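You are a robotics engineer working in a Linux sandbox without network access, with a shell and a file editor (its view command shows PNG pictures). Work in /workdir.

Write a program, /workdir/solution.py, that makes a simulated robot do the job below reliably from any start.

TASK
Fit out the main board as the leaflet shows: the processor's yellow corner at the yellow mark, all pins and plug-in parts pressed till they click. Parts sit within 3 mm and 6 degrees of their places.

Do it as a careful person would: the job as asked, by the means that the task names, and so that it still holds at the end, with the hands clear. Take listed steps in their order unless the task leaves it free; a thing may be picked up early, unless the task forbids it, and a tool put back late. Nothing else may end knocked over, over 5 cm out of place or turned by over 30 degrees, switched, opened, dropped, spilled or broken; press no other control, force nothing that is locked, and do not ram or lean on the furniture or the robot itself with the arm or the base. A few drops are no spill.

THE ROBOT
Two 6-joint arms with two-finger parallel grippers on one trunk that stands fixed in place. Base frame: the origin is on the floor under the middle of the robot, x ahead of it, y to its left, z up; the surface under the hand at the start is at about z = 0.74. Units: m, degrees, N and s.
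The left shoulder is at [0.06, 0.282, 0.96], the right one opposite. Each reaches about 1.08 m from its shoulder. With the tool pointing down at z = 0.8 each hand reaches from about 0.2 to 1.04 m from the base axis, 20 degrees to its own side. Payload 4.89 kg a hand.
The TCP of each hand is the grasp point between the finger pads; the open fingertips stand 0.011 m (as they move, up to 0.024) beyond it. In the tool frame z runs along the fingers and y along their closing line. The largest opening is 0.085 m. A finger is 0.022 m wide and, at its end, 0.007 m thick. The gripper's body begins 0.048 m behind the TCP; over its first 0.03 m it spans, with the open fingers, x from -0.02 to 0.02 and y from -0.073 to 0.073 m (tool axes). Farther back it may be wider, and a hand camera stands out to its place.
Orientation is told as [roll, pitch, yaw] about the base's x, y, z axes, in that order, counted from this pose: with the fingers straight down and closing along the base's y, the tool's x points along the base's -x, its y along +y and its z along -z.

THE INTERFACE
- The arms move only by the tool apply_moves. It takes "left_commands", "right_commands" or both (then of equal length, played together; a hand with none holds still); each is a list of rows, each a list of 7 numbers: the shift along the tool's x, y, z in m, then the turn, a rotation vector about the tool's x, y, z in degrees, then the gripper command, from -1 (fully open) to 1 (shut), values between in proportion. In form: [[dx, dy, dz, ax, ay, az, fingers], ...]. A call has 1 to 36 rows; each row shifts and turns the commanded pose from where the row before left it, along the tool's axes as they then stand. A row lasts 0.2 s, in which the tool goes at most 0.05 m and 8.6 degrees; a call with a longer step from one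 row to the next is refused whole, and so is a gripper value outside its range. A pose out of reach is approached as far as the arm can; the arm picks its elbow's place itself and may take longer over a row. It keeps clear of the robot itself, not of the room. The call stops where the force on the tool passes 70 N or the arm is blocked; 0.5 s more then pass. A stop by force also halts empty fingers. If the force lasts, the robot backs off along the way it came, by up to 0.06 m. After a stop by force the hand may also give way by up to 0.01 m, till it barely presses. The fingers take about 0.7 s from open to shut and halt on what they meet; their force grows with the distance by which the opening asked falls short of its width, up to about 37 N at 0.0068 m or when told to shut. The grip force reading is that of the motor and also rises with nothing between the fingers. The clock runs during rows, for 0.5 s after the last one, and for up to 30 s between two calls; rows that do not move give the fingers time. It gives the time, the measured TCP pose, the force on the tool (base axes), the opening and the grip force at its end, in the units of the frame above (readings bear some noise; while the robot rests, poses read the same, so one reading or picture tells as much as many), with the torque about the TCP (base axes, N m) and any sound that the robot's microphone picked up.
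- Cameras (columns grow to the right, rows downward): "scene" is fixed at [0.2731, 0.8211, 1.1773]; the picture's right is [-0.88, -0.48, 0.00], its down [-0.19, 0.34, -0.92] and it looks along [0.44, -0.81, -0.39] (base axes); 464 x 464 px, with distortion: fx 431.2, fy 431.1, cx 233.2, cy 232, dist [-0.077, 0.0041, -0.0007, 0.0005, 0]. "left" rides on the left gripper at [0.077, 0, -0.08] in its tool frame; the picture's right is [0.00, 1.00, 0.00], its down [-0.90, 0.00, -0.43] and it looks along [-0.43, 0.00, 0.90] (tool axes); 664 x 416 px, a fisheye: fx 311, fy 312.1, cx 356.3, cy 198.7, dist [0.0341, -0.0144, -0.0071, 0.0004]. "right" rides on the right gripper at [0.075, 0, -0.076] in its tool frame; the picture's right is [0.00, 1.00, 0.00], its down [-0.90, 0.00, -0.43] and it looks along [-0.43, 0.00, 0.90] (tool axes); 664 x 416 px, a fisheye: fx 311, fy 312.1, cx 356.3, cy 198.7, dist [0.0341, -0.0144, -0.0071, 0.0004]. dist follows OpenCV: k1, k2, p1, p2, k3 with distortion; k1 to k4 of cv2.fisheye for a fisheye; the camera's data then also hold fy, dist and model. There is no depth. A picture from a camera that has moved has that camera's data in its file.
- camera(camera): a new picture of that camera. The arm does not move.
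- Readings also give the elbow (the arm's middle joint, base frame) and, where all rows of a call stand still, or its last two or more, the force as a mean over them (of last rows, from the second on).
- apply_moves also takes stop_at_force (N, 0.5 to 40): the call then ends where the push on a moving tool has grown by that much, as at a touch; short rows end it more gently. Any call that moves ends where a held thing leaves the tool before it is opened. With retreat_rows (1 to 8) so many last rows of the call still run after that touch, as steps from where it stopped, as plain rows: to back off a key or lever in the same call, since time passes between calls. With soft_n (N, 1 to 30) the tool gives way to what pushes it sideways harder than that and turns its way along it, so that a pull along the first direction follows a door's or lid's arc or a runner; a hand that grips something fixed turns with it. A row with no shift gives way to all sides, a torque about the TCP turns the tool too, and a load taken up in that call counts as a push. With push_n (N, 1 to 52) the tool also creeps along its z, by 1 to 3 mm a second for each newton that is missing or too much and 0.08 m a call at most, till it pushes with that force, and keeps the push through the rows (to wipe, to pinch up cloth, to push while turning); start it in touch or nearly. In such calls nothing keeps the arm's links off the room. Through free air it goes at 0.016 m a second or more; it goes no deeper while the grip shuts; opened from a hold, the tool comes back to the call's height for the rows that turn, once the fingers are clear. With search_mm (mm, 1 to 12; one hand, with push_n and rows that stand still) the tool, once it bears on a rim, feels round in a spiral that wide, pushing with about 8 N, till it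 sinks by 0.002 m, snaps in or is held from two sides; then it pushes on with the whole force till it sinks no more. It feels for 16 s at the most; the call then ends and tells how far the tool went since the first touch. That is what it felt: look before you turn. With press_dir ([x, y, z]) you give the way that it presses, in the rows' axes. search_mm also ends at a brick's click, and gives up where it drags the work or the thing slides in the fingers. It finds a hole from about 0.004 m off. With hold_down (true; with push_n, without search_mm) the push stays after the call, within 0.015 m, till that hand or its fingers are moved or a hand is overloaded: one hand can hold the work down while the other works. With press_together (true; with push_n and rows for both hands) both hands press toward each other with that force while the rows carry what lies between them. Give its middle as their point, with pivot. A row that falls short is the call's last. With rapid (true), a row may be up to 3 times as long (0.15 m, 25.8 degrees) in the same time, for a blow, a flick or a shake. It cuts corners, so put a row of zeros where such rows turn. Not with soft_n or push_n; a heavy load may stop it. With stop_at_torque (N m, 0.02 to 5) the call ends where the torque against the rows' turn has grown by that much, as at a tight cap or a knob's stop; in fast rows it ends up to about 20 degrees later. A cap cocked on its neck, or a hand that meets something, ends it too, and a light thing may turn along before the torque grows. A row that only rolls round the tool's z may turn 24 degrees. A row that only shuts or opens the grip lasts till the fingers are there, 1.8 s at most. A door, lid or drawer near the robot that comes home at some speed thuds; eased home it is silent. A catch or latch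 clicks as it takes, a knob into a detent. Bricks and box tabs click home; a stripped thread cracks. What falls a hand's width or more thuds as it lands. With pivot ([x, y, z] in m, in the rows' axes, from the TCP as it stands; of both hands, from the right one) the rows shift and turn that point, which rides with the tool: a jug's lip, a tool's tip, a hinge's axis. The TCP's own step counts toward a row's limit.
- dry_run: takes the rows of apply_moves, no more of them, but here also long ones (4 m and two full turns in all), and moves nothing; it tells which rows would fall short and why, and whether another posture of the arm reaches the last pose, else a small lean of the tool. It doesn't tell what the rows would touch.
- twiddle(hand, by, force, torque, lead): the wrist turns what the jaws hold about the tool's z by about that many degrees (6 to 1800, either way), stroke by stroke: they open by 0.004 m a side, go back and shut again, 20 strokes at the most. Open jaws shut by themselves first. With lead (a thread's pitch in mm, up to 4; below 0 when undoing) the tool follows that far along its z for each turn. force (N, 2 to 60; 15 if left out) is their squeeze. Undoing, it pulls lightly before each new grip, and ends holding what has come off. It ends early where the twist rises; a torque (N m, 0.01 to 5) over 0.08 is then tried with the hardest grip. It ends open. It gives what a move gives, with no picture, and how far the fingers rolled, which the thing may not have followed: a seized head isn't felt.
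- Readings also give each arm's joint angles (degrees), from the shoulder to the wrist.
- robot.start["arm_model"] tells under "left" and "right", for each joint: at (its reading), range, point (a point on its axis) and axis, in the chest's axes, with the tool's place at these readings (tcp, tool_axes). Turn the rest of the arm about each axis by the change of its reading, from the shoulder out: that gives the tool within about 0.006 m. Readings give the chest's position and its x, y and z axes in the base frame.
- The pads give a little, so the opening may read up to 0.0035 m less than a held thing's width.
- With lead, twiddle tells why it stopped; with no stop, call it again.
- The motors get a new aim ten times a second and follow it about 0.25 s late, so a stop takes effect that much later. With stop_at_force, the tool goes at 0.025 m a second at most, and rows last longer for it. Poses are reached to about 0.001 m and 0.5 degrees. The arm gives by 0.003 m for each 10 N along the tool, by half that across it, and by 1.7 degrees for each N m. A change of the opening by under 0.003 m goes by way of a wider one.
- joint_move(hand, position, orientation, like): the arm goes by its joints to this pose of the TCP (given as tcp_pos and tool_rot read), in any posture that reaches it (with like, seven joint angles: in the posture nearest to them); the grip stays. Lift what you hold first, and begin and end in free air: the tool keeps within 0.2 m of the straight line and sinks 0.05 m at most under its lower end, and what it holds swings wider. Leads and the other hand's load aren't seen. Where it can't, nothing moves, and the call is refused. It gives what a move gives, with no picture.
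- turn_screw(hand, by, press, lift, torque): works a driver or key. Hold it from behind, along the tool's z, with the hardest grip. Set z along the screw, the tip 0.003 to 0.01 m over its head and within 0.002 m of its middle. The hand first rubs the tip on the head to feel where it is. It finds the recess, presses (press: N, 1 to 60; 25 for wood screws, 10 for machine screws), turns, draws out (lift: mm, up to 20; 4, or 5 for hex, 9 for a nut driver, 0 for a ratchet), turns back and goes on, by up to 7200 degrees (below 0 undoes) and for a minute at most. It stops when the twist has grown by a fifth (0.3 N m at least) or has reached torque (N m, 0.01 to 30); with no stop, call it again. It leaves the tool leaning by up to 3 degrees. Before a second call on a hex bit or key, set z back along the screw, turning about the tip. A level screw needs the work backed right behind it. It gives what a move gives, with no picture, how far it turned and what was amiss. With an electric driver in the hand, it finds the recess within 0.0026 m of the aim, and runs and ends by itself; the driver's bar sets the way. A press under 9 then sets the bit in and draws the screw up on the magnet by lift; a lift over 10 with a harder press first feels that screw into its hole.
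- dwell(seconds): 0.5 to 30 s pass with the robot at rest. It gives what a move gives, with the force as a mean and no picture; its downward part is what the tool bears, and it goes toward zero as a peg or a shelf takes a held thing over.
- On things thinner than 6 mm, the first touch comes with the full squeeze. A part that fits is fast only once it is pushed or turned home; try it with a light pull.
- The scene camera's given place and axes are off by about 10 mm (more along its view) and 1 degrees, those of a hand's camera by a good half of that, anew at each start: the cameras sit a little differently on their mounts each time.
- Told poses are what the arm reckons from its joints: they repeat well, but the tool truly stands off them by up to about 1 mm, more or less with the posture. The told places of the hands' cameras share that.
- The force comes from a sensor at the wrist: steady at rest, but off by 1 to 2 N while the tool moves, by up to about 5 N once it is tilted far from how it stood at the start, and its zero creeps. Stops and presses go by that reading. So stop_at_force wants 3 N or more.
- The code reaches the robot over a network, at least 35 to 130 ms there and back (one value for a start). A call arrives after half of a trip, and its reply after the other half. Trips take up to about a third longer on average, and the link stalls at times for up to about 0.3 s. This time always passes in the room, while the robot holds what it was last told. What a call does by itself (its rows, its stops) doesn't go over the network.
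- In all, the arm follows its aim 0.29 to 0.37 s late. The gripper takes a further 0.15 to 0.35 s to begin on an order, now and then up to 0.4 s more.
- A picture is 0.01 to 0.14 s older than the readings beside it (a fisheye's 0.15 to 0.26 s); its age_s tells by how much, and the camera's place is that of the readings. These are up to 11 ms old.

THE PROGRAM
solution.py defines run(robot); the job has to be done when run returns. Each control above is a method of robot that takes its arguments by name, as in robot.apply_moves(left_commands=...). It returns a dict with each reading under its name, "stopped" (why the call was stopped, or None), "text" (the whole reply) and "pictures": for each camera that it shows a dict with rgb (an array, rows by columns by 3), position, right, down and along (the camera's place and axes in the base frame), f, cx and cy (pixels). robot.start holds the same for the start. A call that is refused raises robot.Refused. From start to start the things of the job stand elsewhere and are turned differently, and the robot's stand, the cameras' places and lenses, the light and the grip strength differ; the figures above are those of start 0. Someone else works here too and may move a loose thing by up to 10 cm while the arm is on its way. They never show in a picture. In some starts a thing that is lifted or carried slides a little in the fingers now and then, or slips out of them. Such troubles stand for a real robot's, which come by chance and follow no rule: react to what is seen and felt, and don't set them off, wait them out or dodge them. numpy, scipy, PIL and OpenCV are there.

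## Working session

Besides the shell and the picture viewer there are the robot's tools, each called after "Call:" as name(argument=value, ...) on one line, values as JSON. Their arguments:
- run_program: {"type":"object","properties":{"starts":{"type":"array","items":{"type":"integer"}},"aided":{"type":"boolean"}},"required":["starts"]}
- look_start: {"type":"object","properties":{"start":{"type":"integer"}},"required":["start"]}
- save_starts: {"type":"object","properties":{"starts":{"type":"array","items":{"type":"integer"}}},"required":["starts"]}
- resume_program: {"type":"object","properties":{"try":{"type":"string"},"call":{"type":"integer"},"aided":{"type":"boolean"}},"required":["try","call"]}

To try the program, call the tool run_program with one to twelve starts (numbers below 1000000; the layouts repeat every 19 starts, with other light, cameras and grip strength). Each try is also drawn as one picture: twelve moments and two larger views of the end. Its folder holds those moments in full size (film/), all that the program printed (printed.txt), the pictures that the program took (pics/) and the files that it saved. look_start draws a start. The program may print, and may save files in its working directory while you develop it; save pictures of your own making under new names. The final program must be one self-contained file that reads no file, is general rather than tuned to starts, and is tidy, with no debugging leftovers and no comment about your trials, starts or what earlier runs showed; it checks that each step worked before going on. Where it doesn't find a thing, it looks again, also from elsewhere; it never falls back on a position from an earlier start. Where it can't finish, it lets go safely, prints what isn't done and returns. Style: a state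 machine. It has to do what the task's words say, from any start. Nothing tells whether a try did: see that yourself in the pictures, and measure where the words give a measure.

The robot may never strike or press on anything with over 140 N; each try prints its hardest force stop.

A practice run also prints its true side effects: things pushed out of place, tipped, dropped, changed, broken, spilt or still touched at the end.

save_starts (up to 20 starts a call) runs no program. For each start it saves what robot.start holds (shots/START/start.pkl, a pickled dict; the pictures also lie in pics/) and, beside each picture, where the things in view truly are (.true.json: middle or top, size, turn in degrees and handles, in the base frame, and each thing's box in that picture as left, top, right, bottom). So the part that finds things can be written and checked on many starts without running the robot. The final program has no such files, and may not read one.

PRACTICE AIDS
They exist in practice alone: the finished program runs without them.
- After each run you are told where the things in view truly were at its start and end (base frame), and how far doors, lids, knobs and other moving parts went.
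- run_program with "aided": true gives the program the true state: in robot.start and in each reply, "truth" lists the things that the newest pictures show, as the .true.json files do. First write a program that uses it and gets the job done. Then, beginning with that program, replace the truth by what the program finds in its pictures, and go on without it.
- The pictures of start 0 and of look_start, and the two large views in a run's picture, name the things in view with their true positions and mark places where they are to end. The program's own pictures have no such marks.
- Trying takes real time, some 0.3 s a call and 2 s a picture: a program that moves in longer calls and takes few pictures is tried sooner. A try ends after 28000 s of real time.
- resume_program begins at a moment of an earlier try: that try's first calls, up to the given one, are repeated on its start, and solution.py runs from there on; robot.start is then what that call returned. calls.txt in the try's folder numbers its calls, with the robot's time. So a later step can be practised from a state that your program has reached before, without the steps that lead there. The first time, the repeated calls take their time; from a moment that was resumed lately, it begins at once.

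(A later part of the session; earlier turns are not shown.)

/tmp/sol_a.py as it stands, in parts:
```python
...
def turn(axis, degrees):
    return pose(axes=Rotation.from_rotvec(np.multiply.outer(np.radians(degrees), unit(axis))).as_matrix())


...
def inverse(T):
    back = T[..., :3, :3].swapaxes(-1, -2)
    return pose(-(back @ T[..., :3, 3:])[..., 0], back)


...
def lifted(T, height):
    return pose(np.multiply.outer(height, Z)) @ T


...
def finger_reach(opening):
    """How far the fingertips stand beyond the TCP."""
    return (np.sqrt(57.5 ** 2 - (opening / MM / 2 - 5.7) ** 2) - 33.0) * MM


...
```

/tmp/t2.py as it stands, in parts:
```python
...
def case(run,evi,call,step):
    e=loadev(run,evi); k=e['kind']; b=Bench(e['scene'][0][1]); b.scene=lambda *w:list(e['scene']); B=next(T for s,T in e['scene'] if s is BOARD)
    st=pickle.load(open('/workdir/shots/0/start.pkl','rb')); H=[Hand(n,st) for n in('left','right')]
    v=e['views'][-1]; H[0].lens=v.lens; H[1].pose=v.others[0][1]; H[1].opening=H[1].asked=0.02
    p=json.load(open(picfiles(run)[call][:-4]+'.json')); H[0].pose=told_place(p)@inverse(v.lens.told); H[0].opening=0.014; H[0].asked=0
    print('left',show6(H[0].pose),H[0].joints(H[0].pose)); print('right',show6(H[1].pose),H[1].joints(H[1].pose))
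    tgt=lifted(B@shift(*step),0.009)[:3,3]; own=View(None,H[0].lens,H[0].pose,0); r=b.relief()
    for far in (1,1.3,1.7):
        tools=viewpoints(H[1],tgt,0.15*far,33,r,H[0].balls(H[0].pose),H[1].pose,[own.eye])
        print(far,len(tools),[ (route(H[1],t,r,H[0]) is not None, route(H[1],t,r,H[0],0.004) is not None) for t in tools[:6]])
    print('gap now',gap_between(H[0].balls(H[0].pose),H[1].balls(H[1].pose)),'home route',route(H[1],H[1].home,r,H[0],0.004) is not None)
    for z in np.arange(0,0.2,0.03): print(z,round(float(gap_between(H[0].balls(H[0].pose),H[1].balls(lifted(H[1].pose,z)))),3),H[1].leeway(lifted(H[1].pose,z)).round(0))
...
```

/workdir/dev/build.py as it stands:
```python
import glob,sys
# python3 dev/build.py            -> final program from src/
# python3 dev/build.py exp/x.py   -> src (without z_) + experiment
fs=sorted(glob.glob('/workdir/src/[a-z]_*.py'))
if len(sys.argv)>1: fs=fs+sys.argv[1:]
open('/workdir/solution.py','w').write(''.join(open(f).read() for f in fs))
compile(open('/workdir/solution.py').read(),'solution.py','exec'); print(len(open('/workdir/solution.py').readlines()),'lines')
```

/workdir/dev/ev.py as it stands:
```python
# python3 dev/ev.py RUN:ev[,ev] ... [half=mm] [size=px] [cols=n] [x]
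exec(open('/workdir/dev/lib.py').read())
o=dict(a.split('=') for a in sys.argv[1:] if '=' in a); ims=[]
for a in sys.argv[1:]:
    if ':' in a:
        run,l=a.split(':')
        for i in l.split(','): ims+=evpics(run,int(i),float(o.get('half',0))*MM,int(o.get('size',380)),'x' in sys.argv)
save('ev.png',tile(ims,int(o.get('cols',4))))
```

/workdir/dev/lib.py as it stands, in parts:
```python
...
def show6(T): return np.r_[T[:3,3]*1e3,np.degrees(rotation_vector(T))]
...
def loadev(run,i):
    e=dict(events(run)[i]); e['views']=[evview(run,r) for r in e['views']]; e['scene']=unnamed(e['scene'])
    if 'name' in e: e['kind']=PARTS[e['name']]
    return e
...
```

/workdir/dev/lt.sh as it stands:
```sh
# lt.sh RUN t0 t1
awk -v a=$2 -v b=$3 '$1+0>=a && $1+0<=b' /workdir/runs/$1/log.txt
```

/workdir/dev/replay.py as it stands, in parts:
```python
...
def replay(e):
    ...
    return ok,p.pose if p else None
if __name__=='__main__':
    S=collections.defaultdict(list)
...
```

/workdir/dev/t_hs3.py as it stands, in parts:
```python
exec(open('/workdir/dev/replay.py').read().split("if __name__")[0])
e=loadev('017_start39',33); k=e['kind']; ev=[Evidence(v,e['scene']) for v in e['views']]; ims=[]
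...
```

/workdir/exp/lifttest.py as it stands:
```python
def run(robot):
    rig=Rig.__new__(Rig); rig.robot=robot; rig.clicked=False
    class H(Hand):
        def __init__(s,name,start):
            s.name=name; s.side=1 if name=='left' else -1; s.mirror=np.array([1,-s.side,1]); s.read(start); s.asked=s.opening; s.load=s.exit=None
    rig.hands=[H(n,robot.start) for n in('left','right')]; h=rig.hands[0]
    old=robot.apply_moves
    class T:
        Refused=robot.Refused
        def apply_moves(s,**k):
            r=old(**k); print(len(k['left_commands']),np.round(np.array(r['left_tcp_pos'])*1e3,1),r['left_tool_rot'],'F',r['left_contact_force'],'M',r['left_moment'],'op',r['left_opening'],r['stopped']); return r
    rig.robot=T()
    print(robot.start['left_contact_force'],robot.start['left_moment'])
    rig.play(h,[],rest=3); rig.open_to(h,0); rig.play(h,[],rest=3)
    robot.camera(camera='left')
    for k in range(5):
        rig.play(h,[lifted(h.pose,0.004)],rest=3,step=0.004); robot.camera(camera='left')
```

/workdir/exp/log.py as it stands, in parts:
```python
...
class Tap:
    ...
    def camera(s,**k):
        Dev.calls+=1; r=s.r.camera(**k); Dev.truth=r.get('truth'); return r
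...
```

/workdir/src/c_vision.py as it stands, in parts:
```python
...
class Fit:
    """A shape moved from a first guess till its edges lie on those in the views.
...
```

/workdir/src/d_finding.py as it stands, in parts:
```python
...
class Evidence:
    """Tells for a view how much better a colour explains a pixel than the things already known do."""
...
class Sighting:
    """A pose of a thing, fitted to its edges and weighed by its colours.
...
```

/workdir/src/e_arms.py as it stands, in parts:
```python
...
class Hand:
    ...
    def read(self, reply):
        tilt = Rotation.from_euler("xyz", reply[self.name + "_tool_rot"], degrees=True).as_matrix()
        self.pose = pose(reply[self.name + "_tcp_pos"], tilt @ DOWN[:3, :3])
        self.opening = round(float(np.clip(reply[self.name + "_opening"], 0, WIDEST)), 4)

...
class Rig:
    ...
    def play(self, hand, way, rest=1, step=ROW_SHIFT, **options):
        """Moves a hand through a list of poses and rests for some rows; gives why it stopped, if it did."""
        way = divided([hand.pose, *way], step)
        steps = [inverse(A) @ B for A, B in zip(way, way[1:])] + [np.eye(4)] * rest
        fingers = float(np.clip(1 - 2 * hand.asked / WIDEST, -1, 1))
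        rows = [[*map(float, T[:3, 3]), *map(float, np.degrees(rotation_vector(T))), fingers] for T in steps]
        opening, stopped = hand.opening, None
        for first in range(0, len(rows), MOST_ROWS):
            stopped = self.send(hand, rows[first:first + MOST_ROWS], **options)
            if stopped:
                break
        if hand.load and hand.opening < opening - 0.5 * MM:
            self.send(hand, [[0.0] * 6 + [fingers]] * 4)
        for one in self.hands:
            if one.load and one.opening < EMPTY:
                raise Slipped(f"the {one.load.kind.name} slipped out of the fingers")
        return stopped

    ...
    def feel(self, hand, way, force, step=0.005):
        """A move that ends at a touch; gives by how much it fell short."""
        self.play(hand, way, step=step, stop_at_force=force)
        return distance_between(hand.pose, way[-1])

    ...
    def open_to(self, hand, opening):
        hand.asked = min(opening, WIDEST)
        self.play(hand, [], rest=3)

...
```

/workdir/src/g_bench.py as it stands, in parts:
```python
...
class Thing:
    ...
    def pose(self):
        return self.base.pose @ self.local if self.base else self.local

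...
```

```bash
cd /workdir; sed -i 's/inverse(v.lens.told)/inverse(v.lens.mount)/' /tmp/t2.py; python3 /tmp/t2.py 2>&1 | cut -c1-200; sed -n 150,400p src/f_plans.py
```

```text
left [686.05 -54.27 805.84   1.58 179.34  -0.18] [ 27.38  50.13  68.16 118.92  90.19  26.37]
right [602.    23.1  814.5   87.41  87.39  42.03] [ 42.01  53.45 102.32 204.17 133.81 111.53]
1 40 [(False, False), (False, False), (False, False), (False, False), (False, False), (False, False)]
1.3 40 [(False, False), (False, False), (False, False), (False, False), (False, False), (False, False)]
1.7 40 [(False, False), (False, False), (False, False), (False, False), (False, False), (False, False)]
gap now 0.04324532800597941 home route False
0.0 0.043 32.0
0.03 0.032 32.0
0.06 0.03 32.0
0.09 0.016 32.0
0.12 -0.01 32.0
0.15 -0.031 32.0
0.18 -0.049 32.0
left [695.05 -10.78 824.31 -56.96 170.62  -0.62] [ 24.03  46.63  71.72 118.71  89.8   60.95]
right [593.4  118.9  820.4  -80.62 100.46 -16.12] [ 38.89  49.26 102.69 203.03 101.77 -44.25]
1 40 [(False, False), (False, False), (False, False), (False, False), (False, False), (False, False)]
1.3 40 [(False, False), (False, False), (False, False), (False, False), (False, False), (False, False)]
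1.7 40 [(False, False), (False, False), (False, False), (False, False), (False, False), (False, False)]
gap now 0.0779080236363478 home route False
0.0 0.078 36.0
0.03 0.059 39.0
0.06 0.039 43.0
0.09 0.017 46.0
0.12 0.0 49.0
0.15 -0.016 52.0
0.18 -0.028 55.0
    for closing in kind.closings:
        base = frame(shape.middle, Z if abs(closing[2]) < 0.5 else X, closing)
        low, high = [side * (far - shape.cast(apply(base, side * far * Y), unit(grid - side * far * Y) @ base[:3, :3].T)[0])
                     for side in (-1, 1)]
        hit = np.isfinite(low) & np.isfinite(high)
        for R in turn(Y, np.arange(0, 360, 15)):
            rows += pinches(shape, base @ R, np.column_stack([(grid[hit] @ R[:3, :3])[:, ::2], low[hit], high[hit]]))
    grips = np.array(rows, GRIP)
    by_edges = grips[(grips["width"] > 0.04) & (np.abs(grips["tool"][:, 0, 2]) > 0.9) & kind.card]
    grips = np.concatenate([grips, rolled(by_edges, 1), rolled(by_edges, -1)])
    turned = grips.copy()
    turned["tool"] = grips["tool"] @ turn(Z, 180)
    return np.concatenate([grips, turned])


def with_twins(kind, grips):
    """The grips once for each twin of the part."""
    twins = np.tile(grips, (len(kind.twins), 1))
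    twins["tool"] = kind.twins[:, None] @ grips["tool"]
    return twins


def hand_room(tools, opening, relief, margin, sparse=1):
    """How far a gripper stays above the things on the bench."""
    fingers, body = [points[::sparse] for points in hand_points(round(opening / MM))]
    return np.minimum(relief.headroom(tools, fingers, margin), relief.headroom(tools, body, margin + 2) - 4 * MM)


def rated(hand, grips, T, relief, allowance=0.0):
    """The grips with their cost and gap for a part at T, and by how much, up to allowance, the hand has to stay higher."""
    grips = grips.copy()
    flat = grips.reshape(-1)
    tools = T @ flat["tool"]
    tilt, slope = np.degrees(np.arccos(np.clip(-tools[:, 2, 2], -1, 1))), np.abs(tools[:, 2, 1])
    cost = (tilt / 28) ** 2 + 20 * slope ** 2 + np.maximum(-hand.side * tools[:, 1, 3], 0) / 0.1
    alive = np.nonzero((tilt < STEEPEST) & (slope < 0.45))[0]
    clear = backed(tools[alive], flat["depth"][alive] + 0.012)
    cost[alive] += strain(np.minimum(hand.leeway(tools[alive]), hand.leeway(lifted(clear, 0.03))))
    alive = alive[np.isfinite(cost[alive]) & (arm_room(hand, tools[alive], relief) > 0.01)]
    flat["cost"] = np.inf
    for gap, margin, price in ROOMS:
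        room = np.full(len(flat), -np.inf)
        for width in np.unique(np.round(flat["width"][alive], 3)):
            group = alive[np.round(flat["width"][alive], 3) == width]
            room[group] = np.inf if width + 2 * gap < WIDEST + MM else -np.inf
            for spread, share, sparse in ((1, 0, 12), (1, 0, 1), (0, 0, 3), (1, 0.6, 3), (1, 1.3, 3)):
                group = group[room[group] > 0.5 * MM - allowance]
                poses, opening = backed(tools[group], flat["depth"][group] * share), min(width + 2 * gap * spread, WIDEST)
                room[group] = np.minimum(room[group], hand_room(poses, opening, relief, margin, sparse))
        alive = alive[room[alive] > 0.5 * MM - allowance]
        shortfall = np.maximum(0.5 * MM - room[alive], 0)
        total = cost[alive] + price + np.clip(1 - room[alive] / (3 * MM), 0, 1) + (shortfall > 0) + shortfall / (2 * MM)
        better = total < flat["cost"][alive]
        for field, values in (("cost", total), ("shortfall", shortfall), ("gap", 0 * total + gap)):
            flat[field][alive[better]] = values[better]
    return grips


def shallowness(cover):
    """The cost of a grip whose fingertips reach only so far past the middle of the contact."""
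    return (6.5 * MM / (np.maximum(cover, 0) + 0.5 * MM)) ** 2


def pickings(hand, kind, T, relief):
    """The grips by which a hand can take a part that lies at T; one row for each twin."""
    grips = rated(hand, with_twins(kind, grips_of(kind)), T, relief, 1.5 * MM)
    grips["cost"] += grips["risk"] + shallowness(grips["cover"] - grips["shortfall"])
    return grips


def seatings(hand, kind, grips, seat, relief):
    """For each grip, the twin of it by which a hand can best bring a part to its seat."""
    twins = rated(hand, with_twins(kind, grips), seat, relief, kind.allowance)
    tools = seat @ twins["tool"]
    twins["cost"] += (twins["risk"] + shallowness(twins["cover"])) / 2 + twins["lever"] / (5 * MM) \
        + 1.5 * np.maximum(-tools[..., 2, 0], 0)
    if not kind.push:
        twins["cost"] += np.linalg.norm(twins["tool"][..., :2, 3], axis=-1) / MM + 100 * (1 + tools[..., 2, 2])
    return twins[twins["cost"].argmin(0), np.arange(len(grips))]


def pressing(kind):
    """The ways to set the closed fingertips on top of a part; they stay off a button."""
    size = np.ptp(kind.shape.corners, axis=0)
    along, opening = X if size[0] >= size[1] else Y, kind.button + 3 * MM if kind.button else 0.0
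    x, y, z = apply(inverse(frame(np.zeros(3), Z, along)), kind.shape.cloud).T
    top = z[(np.abs(x) < 8 * MM) & (np.abs(np.abs(y) - opening / 2 - 3 * MM) < 3.2 * MM)].max()
    return np.array([(frame((top + finger_reach(opening)) * Z, -Z, side * along), opening, 0.01, 0.01, 0, 0, 0, 0, 0)
                     for side in (-1, 1)], GRIP)


def putting_down(hand, kind, grip, rested, relief):
    """The pose in which a held part can be put down, and the rated grip.

    A free spot is best, with the part lying as it did before; the last resort is the place where it rested.
    """
    spots = np.mgrid[0.34:0.85:0.02, -0.42:0.43:0.02, TABLE_Z:1].reshape(3, -1).T
    crowded = 8 * np.linalg.norm(spots[:, :2] - (0.5, 0.15 * hand.side), axis=1)
    for beyond, price in ((0.005, 30), (0.025, 3), (0.05, 1.5)):
        crowded += price * (relief.height(spots, int((kind.shape.radius + beyond) / relief.CELL)) > TABLE_Z + MM)
    rests = np.concatenate([rested[None]] + [(group[:, None] @ kind.twins).reshape(-1, 4, 4) for group in kind.rests])
    poses, costs = [rested[None]], [[20.0]]
    for _ in range(4):
        spot, turned = spots[crowded.argmin()], (YAWS[::4, None] @ rests).reshape(-1, 4, 4)
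        turned[:, :3, 3] = spot - turned[:, :3, :3] @ kind.shape.middle
        poses.append(lifted(turned, TABLE_Z - carried(turned, kind.shape.tips)[..., 2].min(-1)))
        costs.append(crowded.min() + 4 * (np.arange(len(turned)) % len(rests) > 0) + 4 * kind.odd(turned))
        crowded[np.linalg.norm(spots - spot, axis=1) < 0.1] = np.inf
    poses = np.concatenate(poses)
    grips = np.full(len(poses), grip)
    grips["tool"] = poses @ grip["tool"]
    grips = rated(hand, grips, np.eye(4), relief, 0.012)
    costs = np.concatenate(costs) + grips["cost"] + angle_between(grips["tool"], hand.pose) / 60
    if not np.isfinite(costs.min()):
        raise Setback(f"the {kind.name} cannot be put down as it is held")
    return poses[costs.argmin()], grips[costs.argmin()]


def tips_behind(middle, way, own, relief):
    """The tool poses that set the closed fingertips down just behind a part, whose relief is own."""
    for yaw in turn(Z, heading(way) + np.arange(0, 360, 90)):
        tools = pose(middle - np.outer(np.arange(0.008, 0.09, 2 * MM), way)) @ yaw @ DOWN
        tools = lifted(tools, 1.5 * MM - hand_room(tools, 0, relief, 1))
        clear = hand_room(tools, 0, own, 1) > 0
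        bearing = hand_room(pose(8 * MM * way) @ tools, 0, own, 0) < -2.5 * MM
        yield from tools[clear & bearing][:1]


def nudging(hand, kind, T, relief):
    """How the closed fingertips can push or drag a part to where it is easier to take: (tool, shift), or None."""
    own, middle = Relief([(kind.shape, T)]), apply(T, kind.shape.middle)
    spots = np.vstack([middle, RANDOM.choice(apply(T, kind.shape.cloud), 11) * 0.7 + middle * 0.3])
    on_top = np.array([pose(spot) @ yaw @ DOWN for spot in spots for yaw in YAWS[::6]])
    on_top = lifted(on_top, -hand_room(on_top, 0, own, 0) - 2.5 * MM)
    strokes, sunk = [], min(relief.headroom(T[None], kind.shape.cloud, -1)[0], 0)
    for way in YAWS[RANDOM.integers(5)::5, :3, 0]:
        tools = np.array([*on_top, *tips_behind(middle, way, own, relief)])
        dragging = np.arange(len(tools)) < len(on_top)
        awkward = dragging * (4 + np.linalg.norm(tools[:, :2, 3] - middle[:2], axis=1) / 0.01) \
            + strain(hand.leeway(lifted(tools, 0.04))) + angle_between(tools, hand.pose) / 120
        free = []
        for length in np.arange(0, 0.04, 3 * MM):
            move = pose(way * length)
            blocked = hand_room(move @ tools, 0, relief, 1) < 0.5 * MM - 2.5 * MM * dragging
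            awkward[blocked | (hand.leeway(move @ tools) < 3)] = np.inf
            if np.isinf(awkward).all() or relief.headroom((move @ T)[None], kind.shape.cloud, -1)[0] < sunk - 2 * MM:
                break
            free.append((awkward.min(), tools[awkward.argmin()], move))
        for cost, tool, move in free[:2:-7]:
            cost += min(pickings(hand, kind, move @ T, relief)["cost"].min(), 60) + 2 * RANDOM.random()
            strokes.append((cost, tool, move[:3, 3]))
    return min(strokes, key=lambda stroke: stroke[0])[1:] if strokes else None


def varied(grips, count):
    """The cheapest grips, leaving out those much like a cheaper one."""
    grips = grips[np.isfinite(grips["cost"])]
    grips, chosen = grips[np.argsort(grips["cost"])], []
    while len(grips) and len(chosen) < count:
        chosen.append(grips[0])
        best = grips["tool"][0]
        grips = grips[(distance_between(grips["tool"], best) > 4 * MM) | (angle_between(grips["tool"], best) > 20)]
    return np.array(chosen, GRIP)


def hands_apart(tool, opening, others, other_opening, sparse=1):
    """For each of the other tool poses: how far that gripper stays from this one."""
    points = carried(inverse(tool) @ others, np.vstack(hand_points(round(other_opening / MM)))[::sparse])
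    near = hand_shape(round(opening, 3)).clearance(points.reshape(-1, 3), 0.008)
    return near.reshape(points.shape[:-1]).min(-1)


def hand_over_room(given, taken):
    """How far the grippers stay apart while one comes and shuts, and the other opens and leaves."""
    rooms = []
    for still, moving in ((given, taken), (taken, given)):
        way = backed(moving["tool"], np.array([0, 0.01, 0.02, 0.035, 0.055, 0.08]))
        rooms += [hands_apart(still["tool"], still["width"], way, min(moving["width"] + 2 * PASSING_GAP, WIDEST)).min(),
                  hands_apart(still["tool"], still["width"], way[:1], moving["width"]).min()]
    return min(rooms)


PASSING_GAP, LEAST_PASSING_ROOM = 5 * MM, 2.5 * MM
MEETING_POSES = np.array([pose(place) @ turn(Z, yaw) @ turn(Y, pitch) @ turn(X, roll) @ DOWN
                          for place in itertools.product((0.42, 0.54), (-0.08, 0.08), (0.86, 0.94))
                          for yaw in range(-40, 41, 20) for pitch in range(-60, 41, 20) for roll in range(-30, 31, 15)])


def meeting(giver, taker, given, taken, relief):
    """Where a part should be while it changes hands, or None."""
    first, second = given["tool"], taken["tool"]
    middle = frame((first[:3, 3] + second[:3, 3]) / 2, first[:3, 2] + second[:3, 2] + 0.05 * first[:3, 0],
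                   (second[:3, 2] - first[:3, 2]) * giver.side)
    poses = MEETING_POSES @ inverse(middle)
    cost = 8 * poses[:, 2, 3] + angle_between(MEETING_POSES, DOWN) / 60
    for hand, tool in ((giver, first), (taker, second)):
        cost += strain(np.minimum(hand.leeway(poses @ tool), hand.leeway(backed(poses @ tool, 0.1))))
    for T in poses[np.argsort(cost)[:min(60, np.isfinite(cost).sum())]]:
        rooms = [min(arm_room(hand, T @ tool, relief), hand_room((T @ tool)[None], WIDEST, relief, 8)[0] - 0.03)
                 for hand, tool in ((giver, first), (taker, second))]
        if min(rooms) > 0.02 and gap_between(giver.arm(T @ first), taker.arm(T @ second)) > 0.025:
            return T
    return None


class Plan:
    """How a part is taken and, if it has to change hands, where and by which grip."""

    def __init__(self, hand, grip, cost, taken=None, meeting_pose=None):
        self.hand, self.grip, self.cost, self.taken, self.meeting = hand, grip, cost, taken, meeting_pose


def hand_over_plan(giver, taker, kind, picks, seats, relief):
    """The cheapest way to pass a part from one of the picking grips to one of the seating grips, or None."""
    takes = varied(with_twins(kind, seats)[::max(1, len(kind.twins) // 4)].ravel(), 160)
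    pairs = []
    for given in varied(picks.ravel(), 40):
        if len(pairs) > 30 and given["cost"] + takes["cost"][0] > sorted(pair[0] for pair in pairs)[10]:
            break
        room = np.full(len(takes), -1.0)
        for width in np.unique(np.round(takes["width"], 3)):
            group = (np.round(takes["width"], 3) == width) & (takes["tool"][:, :3, 2] @ given["tool"][:3, 2] < 0.6)
            room[group] = hands_apart(given["tool"], given["width"], takes["tool"][group], width + 2 * PASSING_GAP, 6)
        cost = np.where(room > LEAST_PASSING_ROOM, given["cost"] + takes["cost"] + (8 * MM - room) / (1.5 * MM), np.inf)
        pairs += [(cost[k], given, takes[k]) for k in np.argsort(cost)[:5] if np.isfinite(cost[k])]
    best = None
    for least, given, taken in sorted(pairs, key=lambda pair: pair[0])[:60]:
        if best and least + HAND_OVER_COST > best.cost:
            break
        room = hand_over_room(given, taken)
        cost = given["cost"] + taken["cost"] + (8 * MM - room) / (1.5 * MM) + HAND_OVER_COST
        if room > LEAST_PASSING_ROOM and (best is None or cost < best.cost):
            T = meeting(giver, taker, given, taken, relief)
            best = best if T is None else Plan(giver, given, cost, taken, T)
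    return best


def best_plan(hands, kind, picks, seats, relief):
    """The cheapest plan, or None; picks and seats hold the rated grips of each hand."""
    plans = []
    for hand, pick in picks.items():
        cost = pick["cost"] + seats[hand]["cost"]
        index = np.unravel_index(cost.argmin(), cost.shape)
        if np.isfinite(cost[index]):
            plans.append(Plan(hand, pick[index], cost[index]))
    for giver, taker in itertools.permutations(hands):
        least = picks[giver]["cost"].min() + seats[taker]["cost"].min() + HAND_OVER_COST if giver in picks else np.inf
        if least < min([plan.cost for plan in plans], default=np.inf):
            plans += filter(None, [hand_over_plan(giver, taker, kind, picks[giver], seats[taker], relief)])
    return min(plans, key=lambda plan: plan.cost, default=None)
```

```bash
cd /workdir; sh dev/lt.sh 018_start51 795 895 | cut -c1-190 | grep -v "op [0-9.]*/[1-9]" | head -40; python3 dev/ev.py 018_start51:35,36,37,38,39 half=18 size=300 cols=5 x; grep -n "buzzer" -A3 src/b_things.py | tail -12 | cut -c1-200
```

```text
  800.8 #350    anchor (-0.1 0.0 0.0)(0.0 0.0 -0.0) ['(0.0 -0.0 -0.1)(-0.1 -0.1 -0.0)', '(0.2 1.3 0.2)(-0.0 0.1 -0.1)'] elev [61, 30] dist [141, 192]
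  800.8 #350    load True (1.7 -3.3 1.3)(-11.4 -5.2 -0.3) ev39 score 0.36/77
  800.8 #350   CARRY  
  800.8 #350   ALIGN  w14 tip(-10,-6,14) v4.7 t13 g6.5 s0.0 c5.1
  806.0 #354    anchor (0.1 -0.0 0.0)(0.0 0.0 -0.0) ['(-0.0 -0.0 -0.7)(-0.0 -0.0 -0.0)', '(0.4 1.3 0.2)(0.0 0.1 -0.2)'] elev [50, 30] dist [137, 192]
  806.0 #354    load True (0.1 0.0 -0.7)(-0.0 -0.1 0.0) ev40 score 0.36/75
  806.0 #354   SEAT  
  811.0 #356      r 9 {'stop_at_force': 4} moved (0.6 0.0 -3.4) at (0.8 -0.2 7.0)(0.1 0.0 -0.3) F (-0.3 -0.1 -0.2) op 13.7/0.0 stopped in row 6 (right hand): TOUCH; the commanded pose now li
  813.1 #357      r 7 {'push_n': 13, 'soft_n': 2} moved (0.3 0.1 -0.5) at (1.3 -0.2 6.5)(-0.1 -0.2 0.3) F (-0.6 -0.2 11.4) op 13.7/0.0  
  830.0 #358      r 3 {'push_n': 13, 'search_mm': 3} moved (1.3 -3.4 0.0) at (2.7 -3.6 6.6)(-0.1 -0.5 -0.9) F (3.6 1.9 6.9) op 13.7/0.0  
  830.0 #358   RECOVER the buzzer did not go in 
  831.5 #359   SET_DOWN  
  838.3 #361      r 11 {'stop_at_force': 3.5} moved (-0.4 1.2 -25.2) at (-211.9 -212.8 -20.9)(-0.1 -0.4 10.4) F (0.5 0.1 -0.2) op 13.7/0.0 stopped in row 11 (right hand): TOUCH; the commande
  841.9 #363   LOOK  
  841.9 #363    plan right 8.2 [w14 tip(-8,-4,9) v7.1 t0 g6.5 s0.0 c4.8]
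  846.8 #365   APPROACH  
  850.9 #367    sight True  (1.4 -1.0 1.4)(1.0 -0.7 62.6) ev41 score 0.56/119
  850.9 #367    plan right 9.1 [w14 tip(8,4,9) v7.1 t1 g6.5 s0.0 c5.7]
  850.9 #367   APPROACH  
  856.7 #369    sight True  (-0.0 -0.2 -0.1)(-1.5 0.6 -15.4) ev42 score 0.59/156
  856.7 #369    plan right 8.2 [w14 tip(8,4,9) v7.1 t1 g6.5 s0.0 c4.8]
  856.7 #369   PICK  
  864.2 #372      r 3 {} moved (-0.1 -0.1 0.0)  F (0.0 0.3 -0.5) op 13.9/0.0  
  866.1 #373   CARRY  
  866.1 #373   ALIGN  w14 tip(-8,-4,9) v7.1 t0 g4.0 s0.0 c4.8
  883.2 #379    anchor (-0.3 0.6 0.0)(0.0 0.0 0.1) ['(0.0 0.0 -0.3)(-0.1 -0.2 -0.0)', '(0.4 0.8 0.9)(0.0 0.0 -0.1)'] elev [60, 36] dist [138, 194]
  883.2 #379    load True (-0.2 1.1 -1.1)(0.1 0.0 0.0) ev43 score 0.44/74
  883.2 #379   SEAT  
  888.7 #381      r 10 {'stop_at_force': 4} moved (0.7 -0.1 -10.2) at (0.4 0.1 1.2)(0.0 -0.1 0.2) F (0.0 0.9 -2.2) op 13.9/0.0 stopped in row 10 (right hand): TOUCH; the commanded pose now l
  888.7 #381   RELEASE  
  892.5 #383   VERIFY  
  892.5 #385    anchor (-0.1 0.2 0.0)(0.0 0.0 0.0) ['(0.0 -0.0 -0.3)(-0.0 -0.2 -0.0)', '(0.2 0.7 0.8)(0.0 0.0 -0.1)'] elev [64, 37] dist [159, 198]
  892.5 #385    fitted buzzer beside 0.2 height 0.8 tilt 0.4 (0.1 0.0 0.8)(0.2 -0.4 0.0) ev44 score 0.55/86
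  892.5 #385 == CHOOSE  [('coin cell', (-99, -20, 0.6))] cpu 166 mem 436
  892.5 #385   LOOK  
  892.5 #385    plan left 7.0 [w3 tip(-0,0,12) v4.1 t0 g6.5 s0.0 c4.8]
84-    ("memory card", (35, -50, 0.9)), ("memory card", (35, -74, 0.9)),
85-    ("sound card", (-102, 38, 0.7)), ("network card", (-64, 66, 0.7)),
--
143:    [("switch", (-50, -97, 1.5), 0), ("buzzer", (0, -97, 1.5), 0), ("coin cell", (50, -97, 1.5), 0),
144-     ("disk module", (-50, -52, 1.5), 0), ("security module", (0, -52, 1.5), 0), ("boot stick", (50, -52, 1.5), 0),
145-     ("network card", (9, 49, 1.5), -90), ("sound card", (-7, 100, 1.5), -90)],
146-    [("memory card", (-0.5, -94.5, 1.5), 0), ("memory card", (-0.5, -59.5, 1.5), 0), ("processor", (-52.3, 67.5, 13), 90)]
--
310:    Kind("buzzer", Shape([block(10, 4, (0, 8), "black"), rod((0, 0), 13.6, (8, 21.3), "black"),
311-                          rod((0, 0), 3, (21.3, 21.3 + PAINT), "silver")], 1.5), 2, "zxy Z", 7.2,
312-         slips=turn(Z, [20, -20, 45, 90, -45]), closings=turn(Z, np.arange(0, 180, 30))[:, :3, 0]),
313-]}
```

View /workdir/v/ev.png

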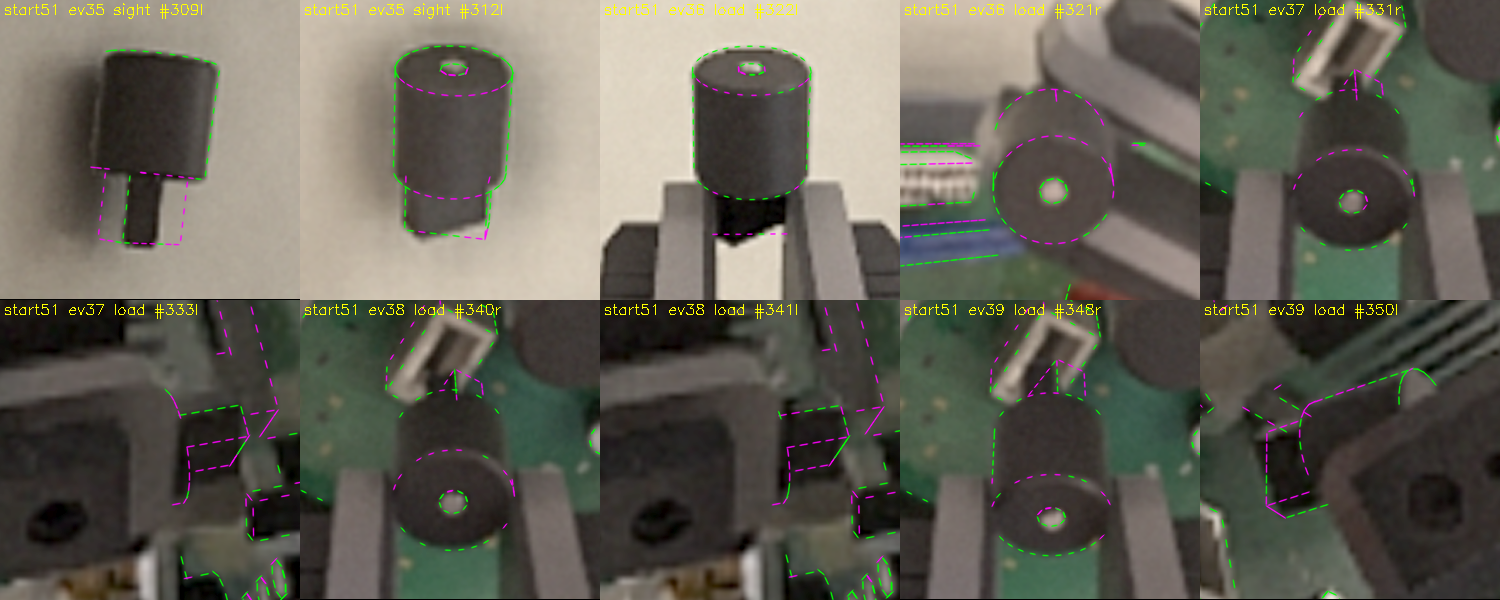

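```bash
cd /workdir; cat > /tmp/t1.py <<'E'
exec(open('/workdir/dev/replay.py').read().split("if __name__")[0])
old=Sighting.__init__
e=loadev('018_start51',35); k=e['kind']
def init(s,kind,guess,*a,**kk):
    old(s,kind,guess,*a,**kk); print('   S',show6(inverse(e['pose'])@s.pose).round(0),'sc %.2f m %.0f/%.0f col %.2f merit %.2f'%(s.score,s.fit.matched,s.fit.seen,s.colours,s.merit))
Sighting.__init__=init
ok,T=replay(e); print('->',show6(inverse(e['pose'])@T).round(0))
ev=[Evidence(v,e['scene']) for v in e['views']]
for a in range(0,180,15): Sighting(k,e['pose']@turn(Z,a),ev,e['scene'])
for i in (36,37,39):
    e=loadev('018_start51',i); print(i,[(a,'%.0f/%.0f'%(f.matched,f.seen)) for a in range(0,180,15) for f in [Fit(k.shape,e['pose']@turn(Z,a),e['views'],(1,1,1,2,2,6),e['scene'],(4,2))]])
E
python3 /tmp/t1.py 2>&1 | cut -c1-260 | head -60
```

```text
   S [0. 0. 0. 0. 0. 0.] sc 0.49 m 62/122 col 1.76 merit 0.64
   S [ 0. -0. -0.  0. -0.  7.] sc 0.47 m 59/122 col 1.85 merit 0.62
   S [-0.  0.  0. -0.  1. 24.] sc 0.43 m 43/96 col 1.92 merit 0.58
   S [  0.   0.   0.   1.  -1. -11.] sc 0.46 m 59/124 col 1.78 merit 0.61
   S [ 0. -0.  0. -1. -0. 44.] sc 0.56 m 63/109 col 2.14 merit 0.59
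   S [-0. -0.  0. -0.  1. 89.] sc 0.41 m 45/106 col 1.74 merit 0.56
   S [ -0.   0.   0.   0.   0. -38.] sc 0.46 m 57/118 col 1.70 merit 0.49
-> [0. 0. 0. 0. 0. 0.]
   S [ 0.  0. -0.  0. -1.  3.] sc 0.46 m 59/124 col 1.79 merit 0.61
   S [-0. -0.  0. -0. -0. 20.] sc 0.47 m 59/119 col 1.89 merit 0.62
   S [ 0. -0.  0. -0.  0. 42.] sc 0.56 m 64/109 col 2.18 merit 0.59
   S [ 0. -0.  0. -1. -0. 44.] sc 0.56 m 63/109 col 2.14 merit 0.59
   S [ 0. -0. -0. -1. -0. 47.] sc 0.56 m 66/113 col 2.17 merit 0.59
   S [-0. -0.  0.  1.  1. 63.] sc 0.47 m 57/116 col 1.88 merit 0.50
   S [-0. -0.  0. -0.  1. 89.] sc 0.41 m 45/106 col 1.74 merit 0.56
   S [-1.  0.  0.  1.  1. 99.] sc 0.44 m 55/119 col 1.63 merit 0.59
   S [ -1.  -0.   0.   3.   1. 119.] sc 0.45 m 53/113 col 1.70 merit 0.60
   S [ -0.   0.   0.   1.  -0. 142.] sc 0.46 m 57/118 col 1.70 merit 0.49
   S [  0.   0.  -0.  -1.  -2. 150.] sc 0.45 m 53/113 col 1.74 merit 0.48
   S [  0.   0.   0.  -1.  -2. 178.] sc 0.47 m 60/122 col 1.73 merit 0.62
36 [(0, '59/104'), (15, '51/93'), (30, '61/104'), (45, '61/100'), (60, '62/109'), (75, '51/102'), (90, '56/108'), (105, '48/99'), (120, '58/108'), (135, '48/93'), (150, '57/103'), (165, '51/96')]
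37 [(0, '22/55'), (15, '22/56'), (30, '30/63'), (45, '30/60'), (60, '24/58'), (75, '24/57'), (90, '23/57'), (105, '21/50'), (120, '23/53'), (135, '21/51'), (150, '20/49'), (165, '20/50')]
39 [(0, '29/75'), (15, '34/85'), (30, '37/82'), (45, '39/86'), (60, '33/79'), (75, '34/81'), (90, '31/77'), (105, '29/80'), (120, '25/75'), (135, '31/83'), (150, '28/78'), (165, '28/77')]
```

```bash
cd /workdir; for f in runs/01[2-58]_start*/log.txt; do grep -A7 "left the tool" $f | grep "left the tool\|seek\|RECOVER" | sed "s#^#${f:5:11}#; s/F (.*op/op/; s/(left hand): the held thing left the tool.*//; s/(right hand): the held thing left the tool.*//; s/slipped out of the fingers//" | cut -c1-150; done | head -70
```

```text
013_start5/  265.4 #124      r 29 {} moved (25.6 47.8 46.9)  opped in row 11 
013_start5/  266.9 #125   RECOVER the push pin  
013_start5/  271.8 #129    seek (474.3 -62.4 755.0) None
013_start5/  284.7 #134    seek (474.3 -62.4 755.0) None
013_start5/  530.5 #270      r 14 {} moved (0.0 -11.8 13.7)  opped in row 5 
013_start5/  540.4 #275    seek (539.6 -76.0 755.0) None
013_start5/  550.2 #279    seek (539.6 -76.0 755.0) None
014_start19  487.3 #234      l 17 {} moved (56.1 8.5 -22.5)  opped in row 7 
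014_start19  488.8 #235   RECOVER the push pin  
014_start19  498.3 #240    seek (596.0 -69.6 755.0) None
014_start19  507.0 #244    seek (596.0 -69.6 755.0) None
014_start19  792.7 #390      l 11 {} moved (-150.9 -158.2 30.3)  opped in row 11 
014_start19  794.2 #391   RECOVER the buzzer  
014_start19  806.6 #396    seek (688.5 -8.7 755.0) ('(736.0 6.3 766.4)', 'ev42 score 0.33/71')
014_start19  943.0 #461      l 16 {} moved (41.5 -89.6 40.2)  opped in row 10 
014_start19  944.6 #462   RECOVER the disk module  
014_start19  948.7 #466    seek (720.1 229.7 755.0) ('(721.2 292.5 754.1)', 'ev51 score 0.63/232 truth(-1.2 -0.5 -1.1) tilt 91/90')
014_start22  553.6 #267      r 34 {} moved (17.0 25.0 35.3)  opped in row 9 
014_start22  555.0 #268   RECOVER the push pin  
014_start22  560.0 #272    seek (425.6 -229.3 755.0) ('(356.4 -212.2 746.8)', 'ev31 score 0.58/104 truth(-0.4 0.2 0.2) tilt 89/90')
014_start22  662.5 #321      l 28 {} moved (1.7 -69.1 59.0)  opped in row 9 
014_start22  663.9 #322   RECOVER the narrow heat sink  
014_start22  669.3 #326    seek (692.9 279.3 755.0) ('(691.7 337.8 755.5)', 'ev39 score 0.67/385 truth(-0.7 0.2 0.5) tilt 2/0')
014_start24 1043.5 #484      l 22 {} moved (-148.9 -388.4 81.7)  opped in row 17 
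014_start24 1045.0 #485   RECOVER the sound card  
014_start24 1056.8 #490    seek (644.2 -6.4 755.0) ('(676.0 -35.5 758.7)', 'ev58 score 0.43/285 truth(1.0 -4.5 1.3) tilt 60/125')
015_start33  380.0 #171      r 21 {} moved (31.7 130.8 50.9)  opped in row 21 
015_start33  381.5 #172   RECOVER the push pin  
015_start33  388.1 #176    seek (602.9 -33.6 755.0) ('(614.6 -38.7 772.8)', 'ev17 score 0.44/119 truth(1.4 1.7 0.2) tilt 110/108')
015_start33 1114.7 #506      l 33 {} moved (-7.7 -0.3 135.6)  opped in row 8 
015_start33 1116.2 #507   RECOVER the network card  
015_start33 1122.7 #511    seek (767.1 158.2 755.0) ('(794.1 131.8 742.2)', 'ev62 score 0.60/327 truth(-0.1 0.2 -0.2) tilt 89/90')
018_start48  700.6 #324      l 8 {} moved (72.0 -74.6 37.1)  opped in row 7 
018_start48  702.1 #325   RECOVER the coin cell  
018_start48  706.5 #329    seek (688.1 154.4 755.0) (613.4 229.0 753.3) ev37 score 0.33/22
018_start48  765.4 #352      l 29 {} moved (69.4 -66.9 40.7)  opped in row 25 
018_start48  766.8 #353   RECOVER the coin cell  
018_start48  771.5 #357    seek (684.8 157.4 755.0) None ev41 score 0.05/35
018_start48  783.1 #361    seek (684.8 157.4 755.0) (607.1 75.2 741.8) ev42 score 0.20/34
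018_start49  996.4 #472      l 6 {} moved (-0.1 -0.2 16.3)  opped in row 6 
018_start49  997.9 #473   RECOVER the sound card  
018_start49 1004.1 #478    seek (781.4 323.6 755.0) (782.6 324.4 743.9) ev54 score 0.64/409 truth(0.4 -0.4 0.1) tilt 91/90
018_start49 1023.6 #487      l 6 {} moved (-1.0 -0.4 16.2)  opped in row 6 
018_start49 1025.1 #488   RECOVER the sound card  
018_start49 1031.7 #493    seek (782.1 324.1 755.0) (783.2 324.2 744.1) ev56 score 0.62/372 truth(-0.2 -0.2 -0.1) tilt 91/90
018_start49 1136.5 #539      l 15 {} moved (-150.0 -176.7 60.3)  opped in row 15 
018_start49 1138.0 #540   RECOVER the network card  
018_start49 1148.2 #545    seek (556.3 88.3 755.0) (592.1 150.2 748.6) ev62 score 0.50/465 truth(-0.1 -0.2 -0.6) tilt 91/90
018_start57  648.8 #297      l 28 {} moved (123.1 -68.0 52.4)  opped in row 16 
018_start57  650.3 #298   RECOVER the switch  
018_start57  654.7 #302    seek (625.7 177.3 755.0) (587.9 202.9 751.5) ev34 score 0.70/152
```

```bash
cd /workdir; sh dev/lt.sh 018_start49 974 1140 | cut -c1-170 | grep -v "anchor" | head -64
```

```text
  979.8 #465   APPROACH  
  982.0 #466      l 3 {} moved (0.0 0.0 0.0)  F (0.6 -0.4 1.6) op 68.6/69.0  
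  986.0 #468    sight True  (0.2 0.7 1.0)(0.2 -0.0 -0.3) ev53 score 0.42/412 truth(0.4 -0.0 -0.4) tilt 89/90
  986.0 #468    plan left 12.5 [w56 tip(9,30,28) v9.1 t6 g6.5 s0.0 c3.0] HO [w2 tip(0,-1,50) v4.0 t0 g6.5 s0.0 c3.5]
  986.0 #468   PICK  
  991.1 #470      l 7 {'stop_at_force': 5} moved (1.0 -3.4 -29.0)  F (-0.4 -0.1 1.7) op 68.6/69.0  
  993.5 #471      l 3 {} moved (0.0 0.0 0.2)  F (-0.2 0.4 3.3) op 56.2/0.0  
  996.4 #472      l 6 {} moved (-0.1 -0.2 16.3)  F (-0.1 0.4 0.3) op 0.0/0.0 stopped in row 6 (left hand): the held thing left the tool 
  997.9 #473   RECOVER the sound card slipped out of the fingers 
  999.2 #474   SEARCH  
 1004.1 #478    seek (781.4 323.6 755.0) (782.6 324.4 743.9) ev54 score 0.64/409 truth(0.4 -0.4 0.1) tilt 91/90
 1004.1 #478   LOOK  
 1004.1 #478    plan left 13.1 [w56 tip(9,30,28) v9.1 t6 g6.5 s0.0 c3.6] HO [w2 tip(0,-1,50) v4.0 t0 g6.5 s0.0 c3.5]
 1008.0 #480   APPROACH  
 1010.3 #481      l 3 {} moved (0.0 0.0 0.1)  F (-0.8 -0.7 2.3) op 69.4/69.0  
 1013.7 #483    sight True  (-0.1 -0.3 0.0)(-0.0 -0.0 -0.0) ev55 score 0.53/410 truth(0.6 -0.1 0.1) tilt 91/90
 1013.7 #483    plan left 12.6 [w56 tip(9,30,28) v9.1 t6 g6.5 s0.0 c3.1] HO [w2 tip(0,-1,50) v4.0 t0 g6.5 s0.0 c3.5]
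 1013.7 #483   PICK  
 1018.8 #485      l 7 {'stop_at_force': 5} moved (2.9 -2.0 -28.8)  F (-0.2 0.9 1.3) op 69.4/69.0  
 1021.1 #486      l 3 {} moved (0.1 0.0 0.1)  F (-0.4 0.8 1.4) op 56.2/0.0  
 1023.6 #487      l 6 {} moved (-1.0 -0.4 16.2)  F (0.3 0.4 0.5) op 0.0/0.0 stopped in row 6 (left hand): the held thing left the tool 
 1025.1 #488   RECOVER the sound card slipped out of the fingers 
 1026.4 #489   SEARCH  
 1031.7 #493    seek (782.1 324.1 755.0) (783.2 324.2 744.1) ev56 score 0.62/372 truth(-0.2 -0.2 -0.1) tilt 91/90
 1031.7 #493   LOOK  
 1031.7 #493    plan left 13.0 [w56 tip(9,30,28) v9.1 t6 g6.5 s0.0 c3.6] HO [w2 tip(0,-1,50) v4.0 t0 g6.5 s0.0 c3.5]
 1035.3 #495   APPROACH  
 1037.6 #496      l 3 {} moved (0.0 -0.1 0.0)  F (-0.7 -0.7 3.1) op 69.0/69.0  
 1041.2 #498    sight True  (-0.2 -0.2 -0.0)(-0.5 -0.3 0.1) ev57 score 0.52/403 truth(-0.1 -0.1 -0.1) tilt 91/90
 1041.2 #498    plan left 12.5 [w56 tip(9,30,28) v9.1 t6 g6.5 s0.0 c3.1] HO [w2 tip(0,-1,50) v4.0 t0 g6.5 s0.0 c3.5]
 1041.2 #498   PICK  
 1046.5 #500      l 8 {'stop_at_force': 5} moved (3.3 -3.1 -29.8)  F (-0.2 0.6 1.3) op 69.0/69.0  
 1048.4 #501      l 3 {} moved (-0.1 0.0 0.0)  F (0.1 0.3 1.2) op 55.8/0.0  
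 1050.3 #502   CARRY  
 1050.3 #502   HAND_OVER  w2 tip(0,-1,50) v4.0 t0 g6.5 s0.0 c3.5
 1051.8 #503      r 3 {} moved (0.0 0.0 0.0)  F (0.5 0.4 -0.3) op 12.1/11.6  
 1070.8 #510    load True (0.0 -2.0 -1.9)(-3.1 -1.1 -0.0) ev58 score 0.39/323 truth(0.2 1.1 0.5) tilt 41/44
 1075.4 #512      r 5 {'stop_at_force': 4} moved (-4.9 11.1 -13.8)  F (0.1 -2.0 0.0) op 12.1/11.6  
 1077.3 #513      r 3 {} moved (0.0 0.2 0.3)  F (0.1 -2.0 0.0) op 1.6/0.0  
 1079.7 #514      l 3 {} moved (0.0 0.0 0.0)  F (0.0 -1.3 3.0) op 66.3/66.0  
 1083.3 #515   CARRY  
 1083.3 #515   ALIGN  w2 tip(0,-2,50) v4.0 t0 g6.5 s0.0 c3.5
 1098.3 #521    load True (1.7 -0.3 -0.1)(-0.3 0.1 -0.3) ev59 score 0.59/242 truth(-1.2 0.4 0.3) tilt 1/0
 1098.3 #521   SEAT  
 1103.3 #523      r 11 {'stop_at_force': 4} moved (0.0 0.4 -6.2) at (-0.1 0.3 6.6)(0.1 0.1 0.2) F (-0.8 0.2 -0.8) op 1.6/0.0 stopped in row 7 (right hand): TOUCH; the com
 1105.4 #524      r 7 {'push_n': 13, 'soft_n': 2} moved (-0.7 0.0 -6.4) at (-0.5 0.5 0.2)(0.3 -0.1 0.1) F (-1.3 -0.3 12.7) op 1.6/0.0  ['heard: snap']
 1105.4 #524   RELEASE  
 1107.8 #525      r 3 {} moved (0.0 0.0 0.0)  F (-0.1 0.2 -0.8) op 14.8/14.6  
 1109.7 #526   VERIFY  
 1109.7 #528    fitted sound card beside 0.7 height 0.5 tilt 0.2 (-0.6 0.2 0.3)(-0.1 -0.2 0.2) ev60 score 0.60/246 truth(-1.1 -0.3 0.3) tilt 0/0
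 1109.7 #528 == CHOOSE  [('network card', (-64, 66, 0.7))] cpu 191 mem 387
 1109.7 #528   LOOK  
 1109.7 #528    plan left 14.0 [w47 tip(4,-30,32) v3.9 t5 g6.5 s0.0 c5.8] HO [w2 tip(0,-0,46) v5.8 t0 g6.5 s0.0 c2.2]
 1116.1 #530   APPROACH  
 1117.9 #531      l 3 {} moved (0.1 0.0 0.1)  F (-0.9 0.3 1.3) op 60.5/60.0  
 1121.9 #533    sight True  (0.5 0.3 1.1)(1.0 -0.5 0.1) ev61 score 0.43/335 truth(-0.3 0.6 -0.8) tilt 91/90
 1121.9 #533    plan left 12.5 [w47 tip(5,-30,32) v5.6 t4 g6.5 s0.0 c4.3] HO [w2 tip(0,-0,46) v5.8 t0 g6.5 s0.0 c2.2]
 1121.9 #533   PICK  
 1126.9 #535      l 7 {'stop_at_force': 5} moved (0.9 -1.2 -26.6)  F (-0.5 0.8 1.2) op 60.5/60.0  
 1129.5 #536      l 3 {} moved (0.0 0.1 0.5)  F (-0.3 0.4 0.9) op 46.8/0.0  
 1131.5 #537   CARRY  
 1131.5 #537   HAND_OVER  w2 tip(0,-0,46) v5.8 t0 g6.5 s0.0 c2.2
 1133.0 #538      r 3 {} moved (0.1 0.0 0.0)  F (0.0 0.2 -0.7) op 12.1/11.6  
 1136.5 #539      l 15 {} moved (-150.0 -176.7 60.3)  F (-0.7 -0.4 2.5) op 0.0/0.0 stopped in row 15 (left hand): the held thing left the tool 
```

```bash
cd /workdir; L=$(grep -n "== CHOOSE.*coin cell" runs/018_start52/log.txt | head -1 | cut -d: -f1); sed -n "$L,+12p" runs/018_start52/log.txt | cut -c1-140; python3 - <<'E'
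s=open('exp/lifttest.py').read()
i=s.index("    rig.play(h,[],rest=3); rig.open_to")
s=s[:i]+"""    T0=h.pose; op=h.opening; tip=pose(finger_reach(0.003)*Z)
    for ax,a in ((X,0),(X,2),(X,3.5),(X,-3.5),(Z,3),(Z,-6),(X,5)):
        T=T0@tip@turn(ax,a)@inverse(tip); print('--',ax,a); quiet[0]=1
        rig.play(h,[T],rest=2); rig.open_to(h,0); quiet[0]=0
        rig.play(h,[lifted(T,0.016)],rest=3,step=0.004); robot.camera(camera='left'); quiet[0]=1
        rig.feel(h,[T],4,step=0.003); rig.open_to(h,op); rig.play(h,[T0],rest=2)
"""
s=s.replace("r=old(**k); print(","r=old(**k); quiet[0] or print(").replace("    old=robot","    quiet=[0]; old=robot")
open('exp/lifttest.py','w').write(s)
E
python3 dev/build.py exp/lifttest.py
```

```text
  673.6 #305 == CHOOSE  [('coin cell', (-99, -20, 0.6))] cpu 128 mem 236
  673.6 #305   LOOK  
  673.6 #305    plan left 7.1 [w3 tip(-0,0,12) v4.1 t1 g6.5 s0.0 c4.9]
  678.3 #307   APPROACH  
  680.2 #308      l 3 {} moved (0.0 0.0 0.0)  F (-0.3 0.6 0.3) op 16.6/16.2  
  683.8 #310    sight True held (-2.1 -1.3 1.6)(0.0 1.4 0.2) ev34 score 0.41/26
  683.8 #310    plan left 6.3 [w3 tip(-0,0,12) v4.1 t0 g6.5 s0.0 c4.1]
  683.8 #310   PICK  
  688.3 #312      l 7 {'stop_at_force': 5} moved (0.4 -1.3 -29.0)  F (0.2 0.0 0.0) op 16.6/16.2  
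  690.2 #313      l 3 {} moved (-0.1 0.1 0.1)  F (-1.1 -0.5 -0.3) op 3.2/0.0  
  692.1 #314   CARRY  
  692.1 #314   ALIGN  w3 tip(1,0,12) v4.1 t0 g6.5 s0.0 c2.4
  708.5 #320    anchor (0.3 -0.1 0.0)(0.0 0.0 -0.1) ['(0.0 0.0 1.3)(-0.1 -0.2 -0.0)', '(-0.7 1.3 0.3)(-0.0 -0.1 -0.1)'] elev [56, 25] dist [
2699 lines
```

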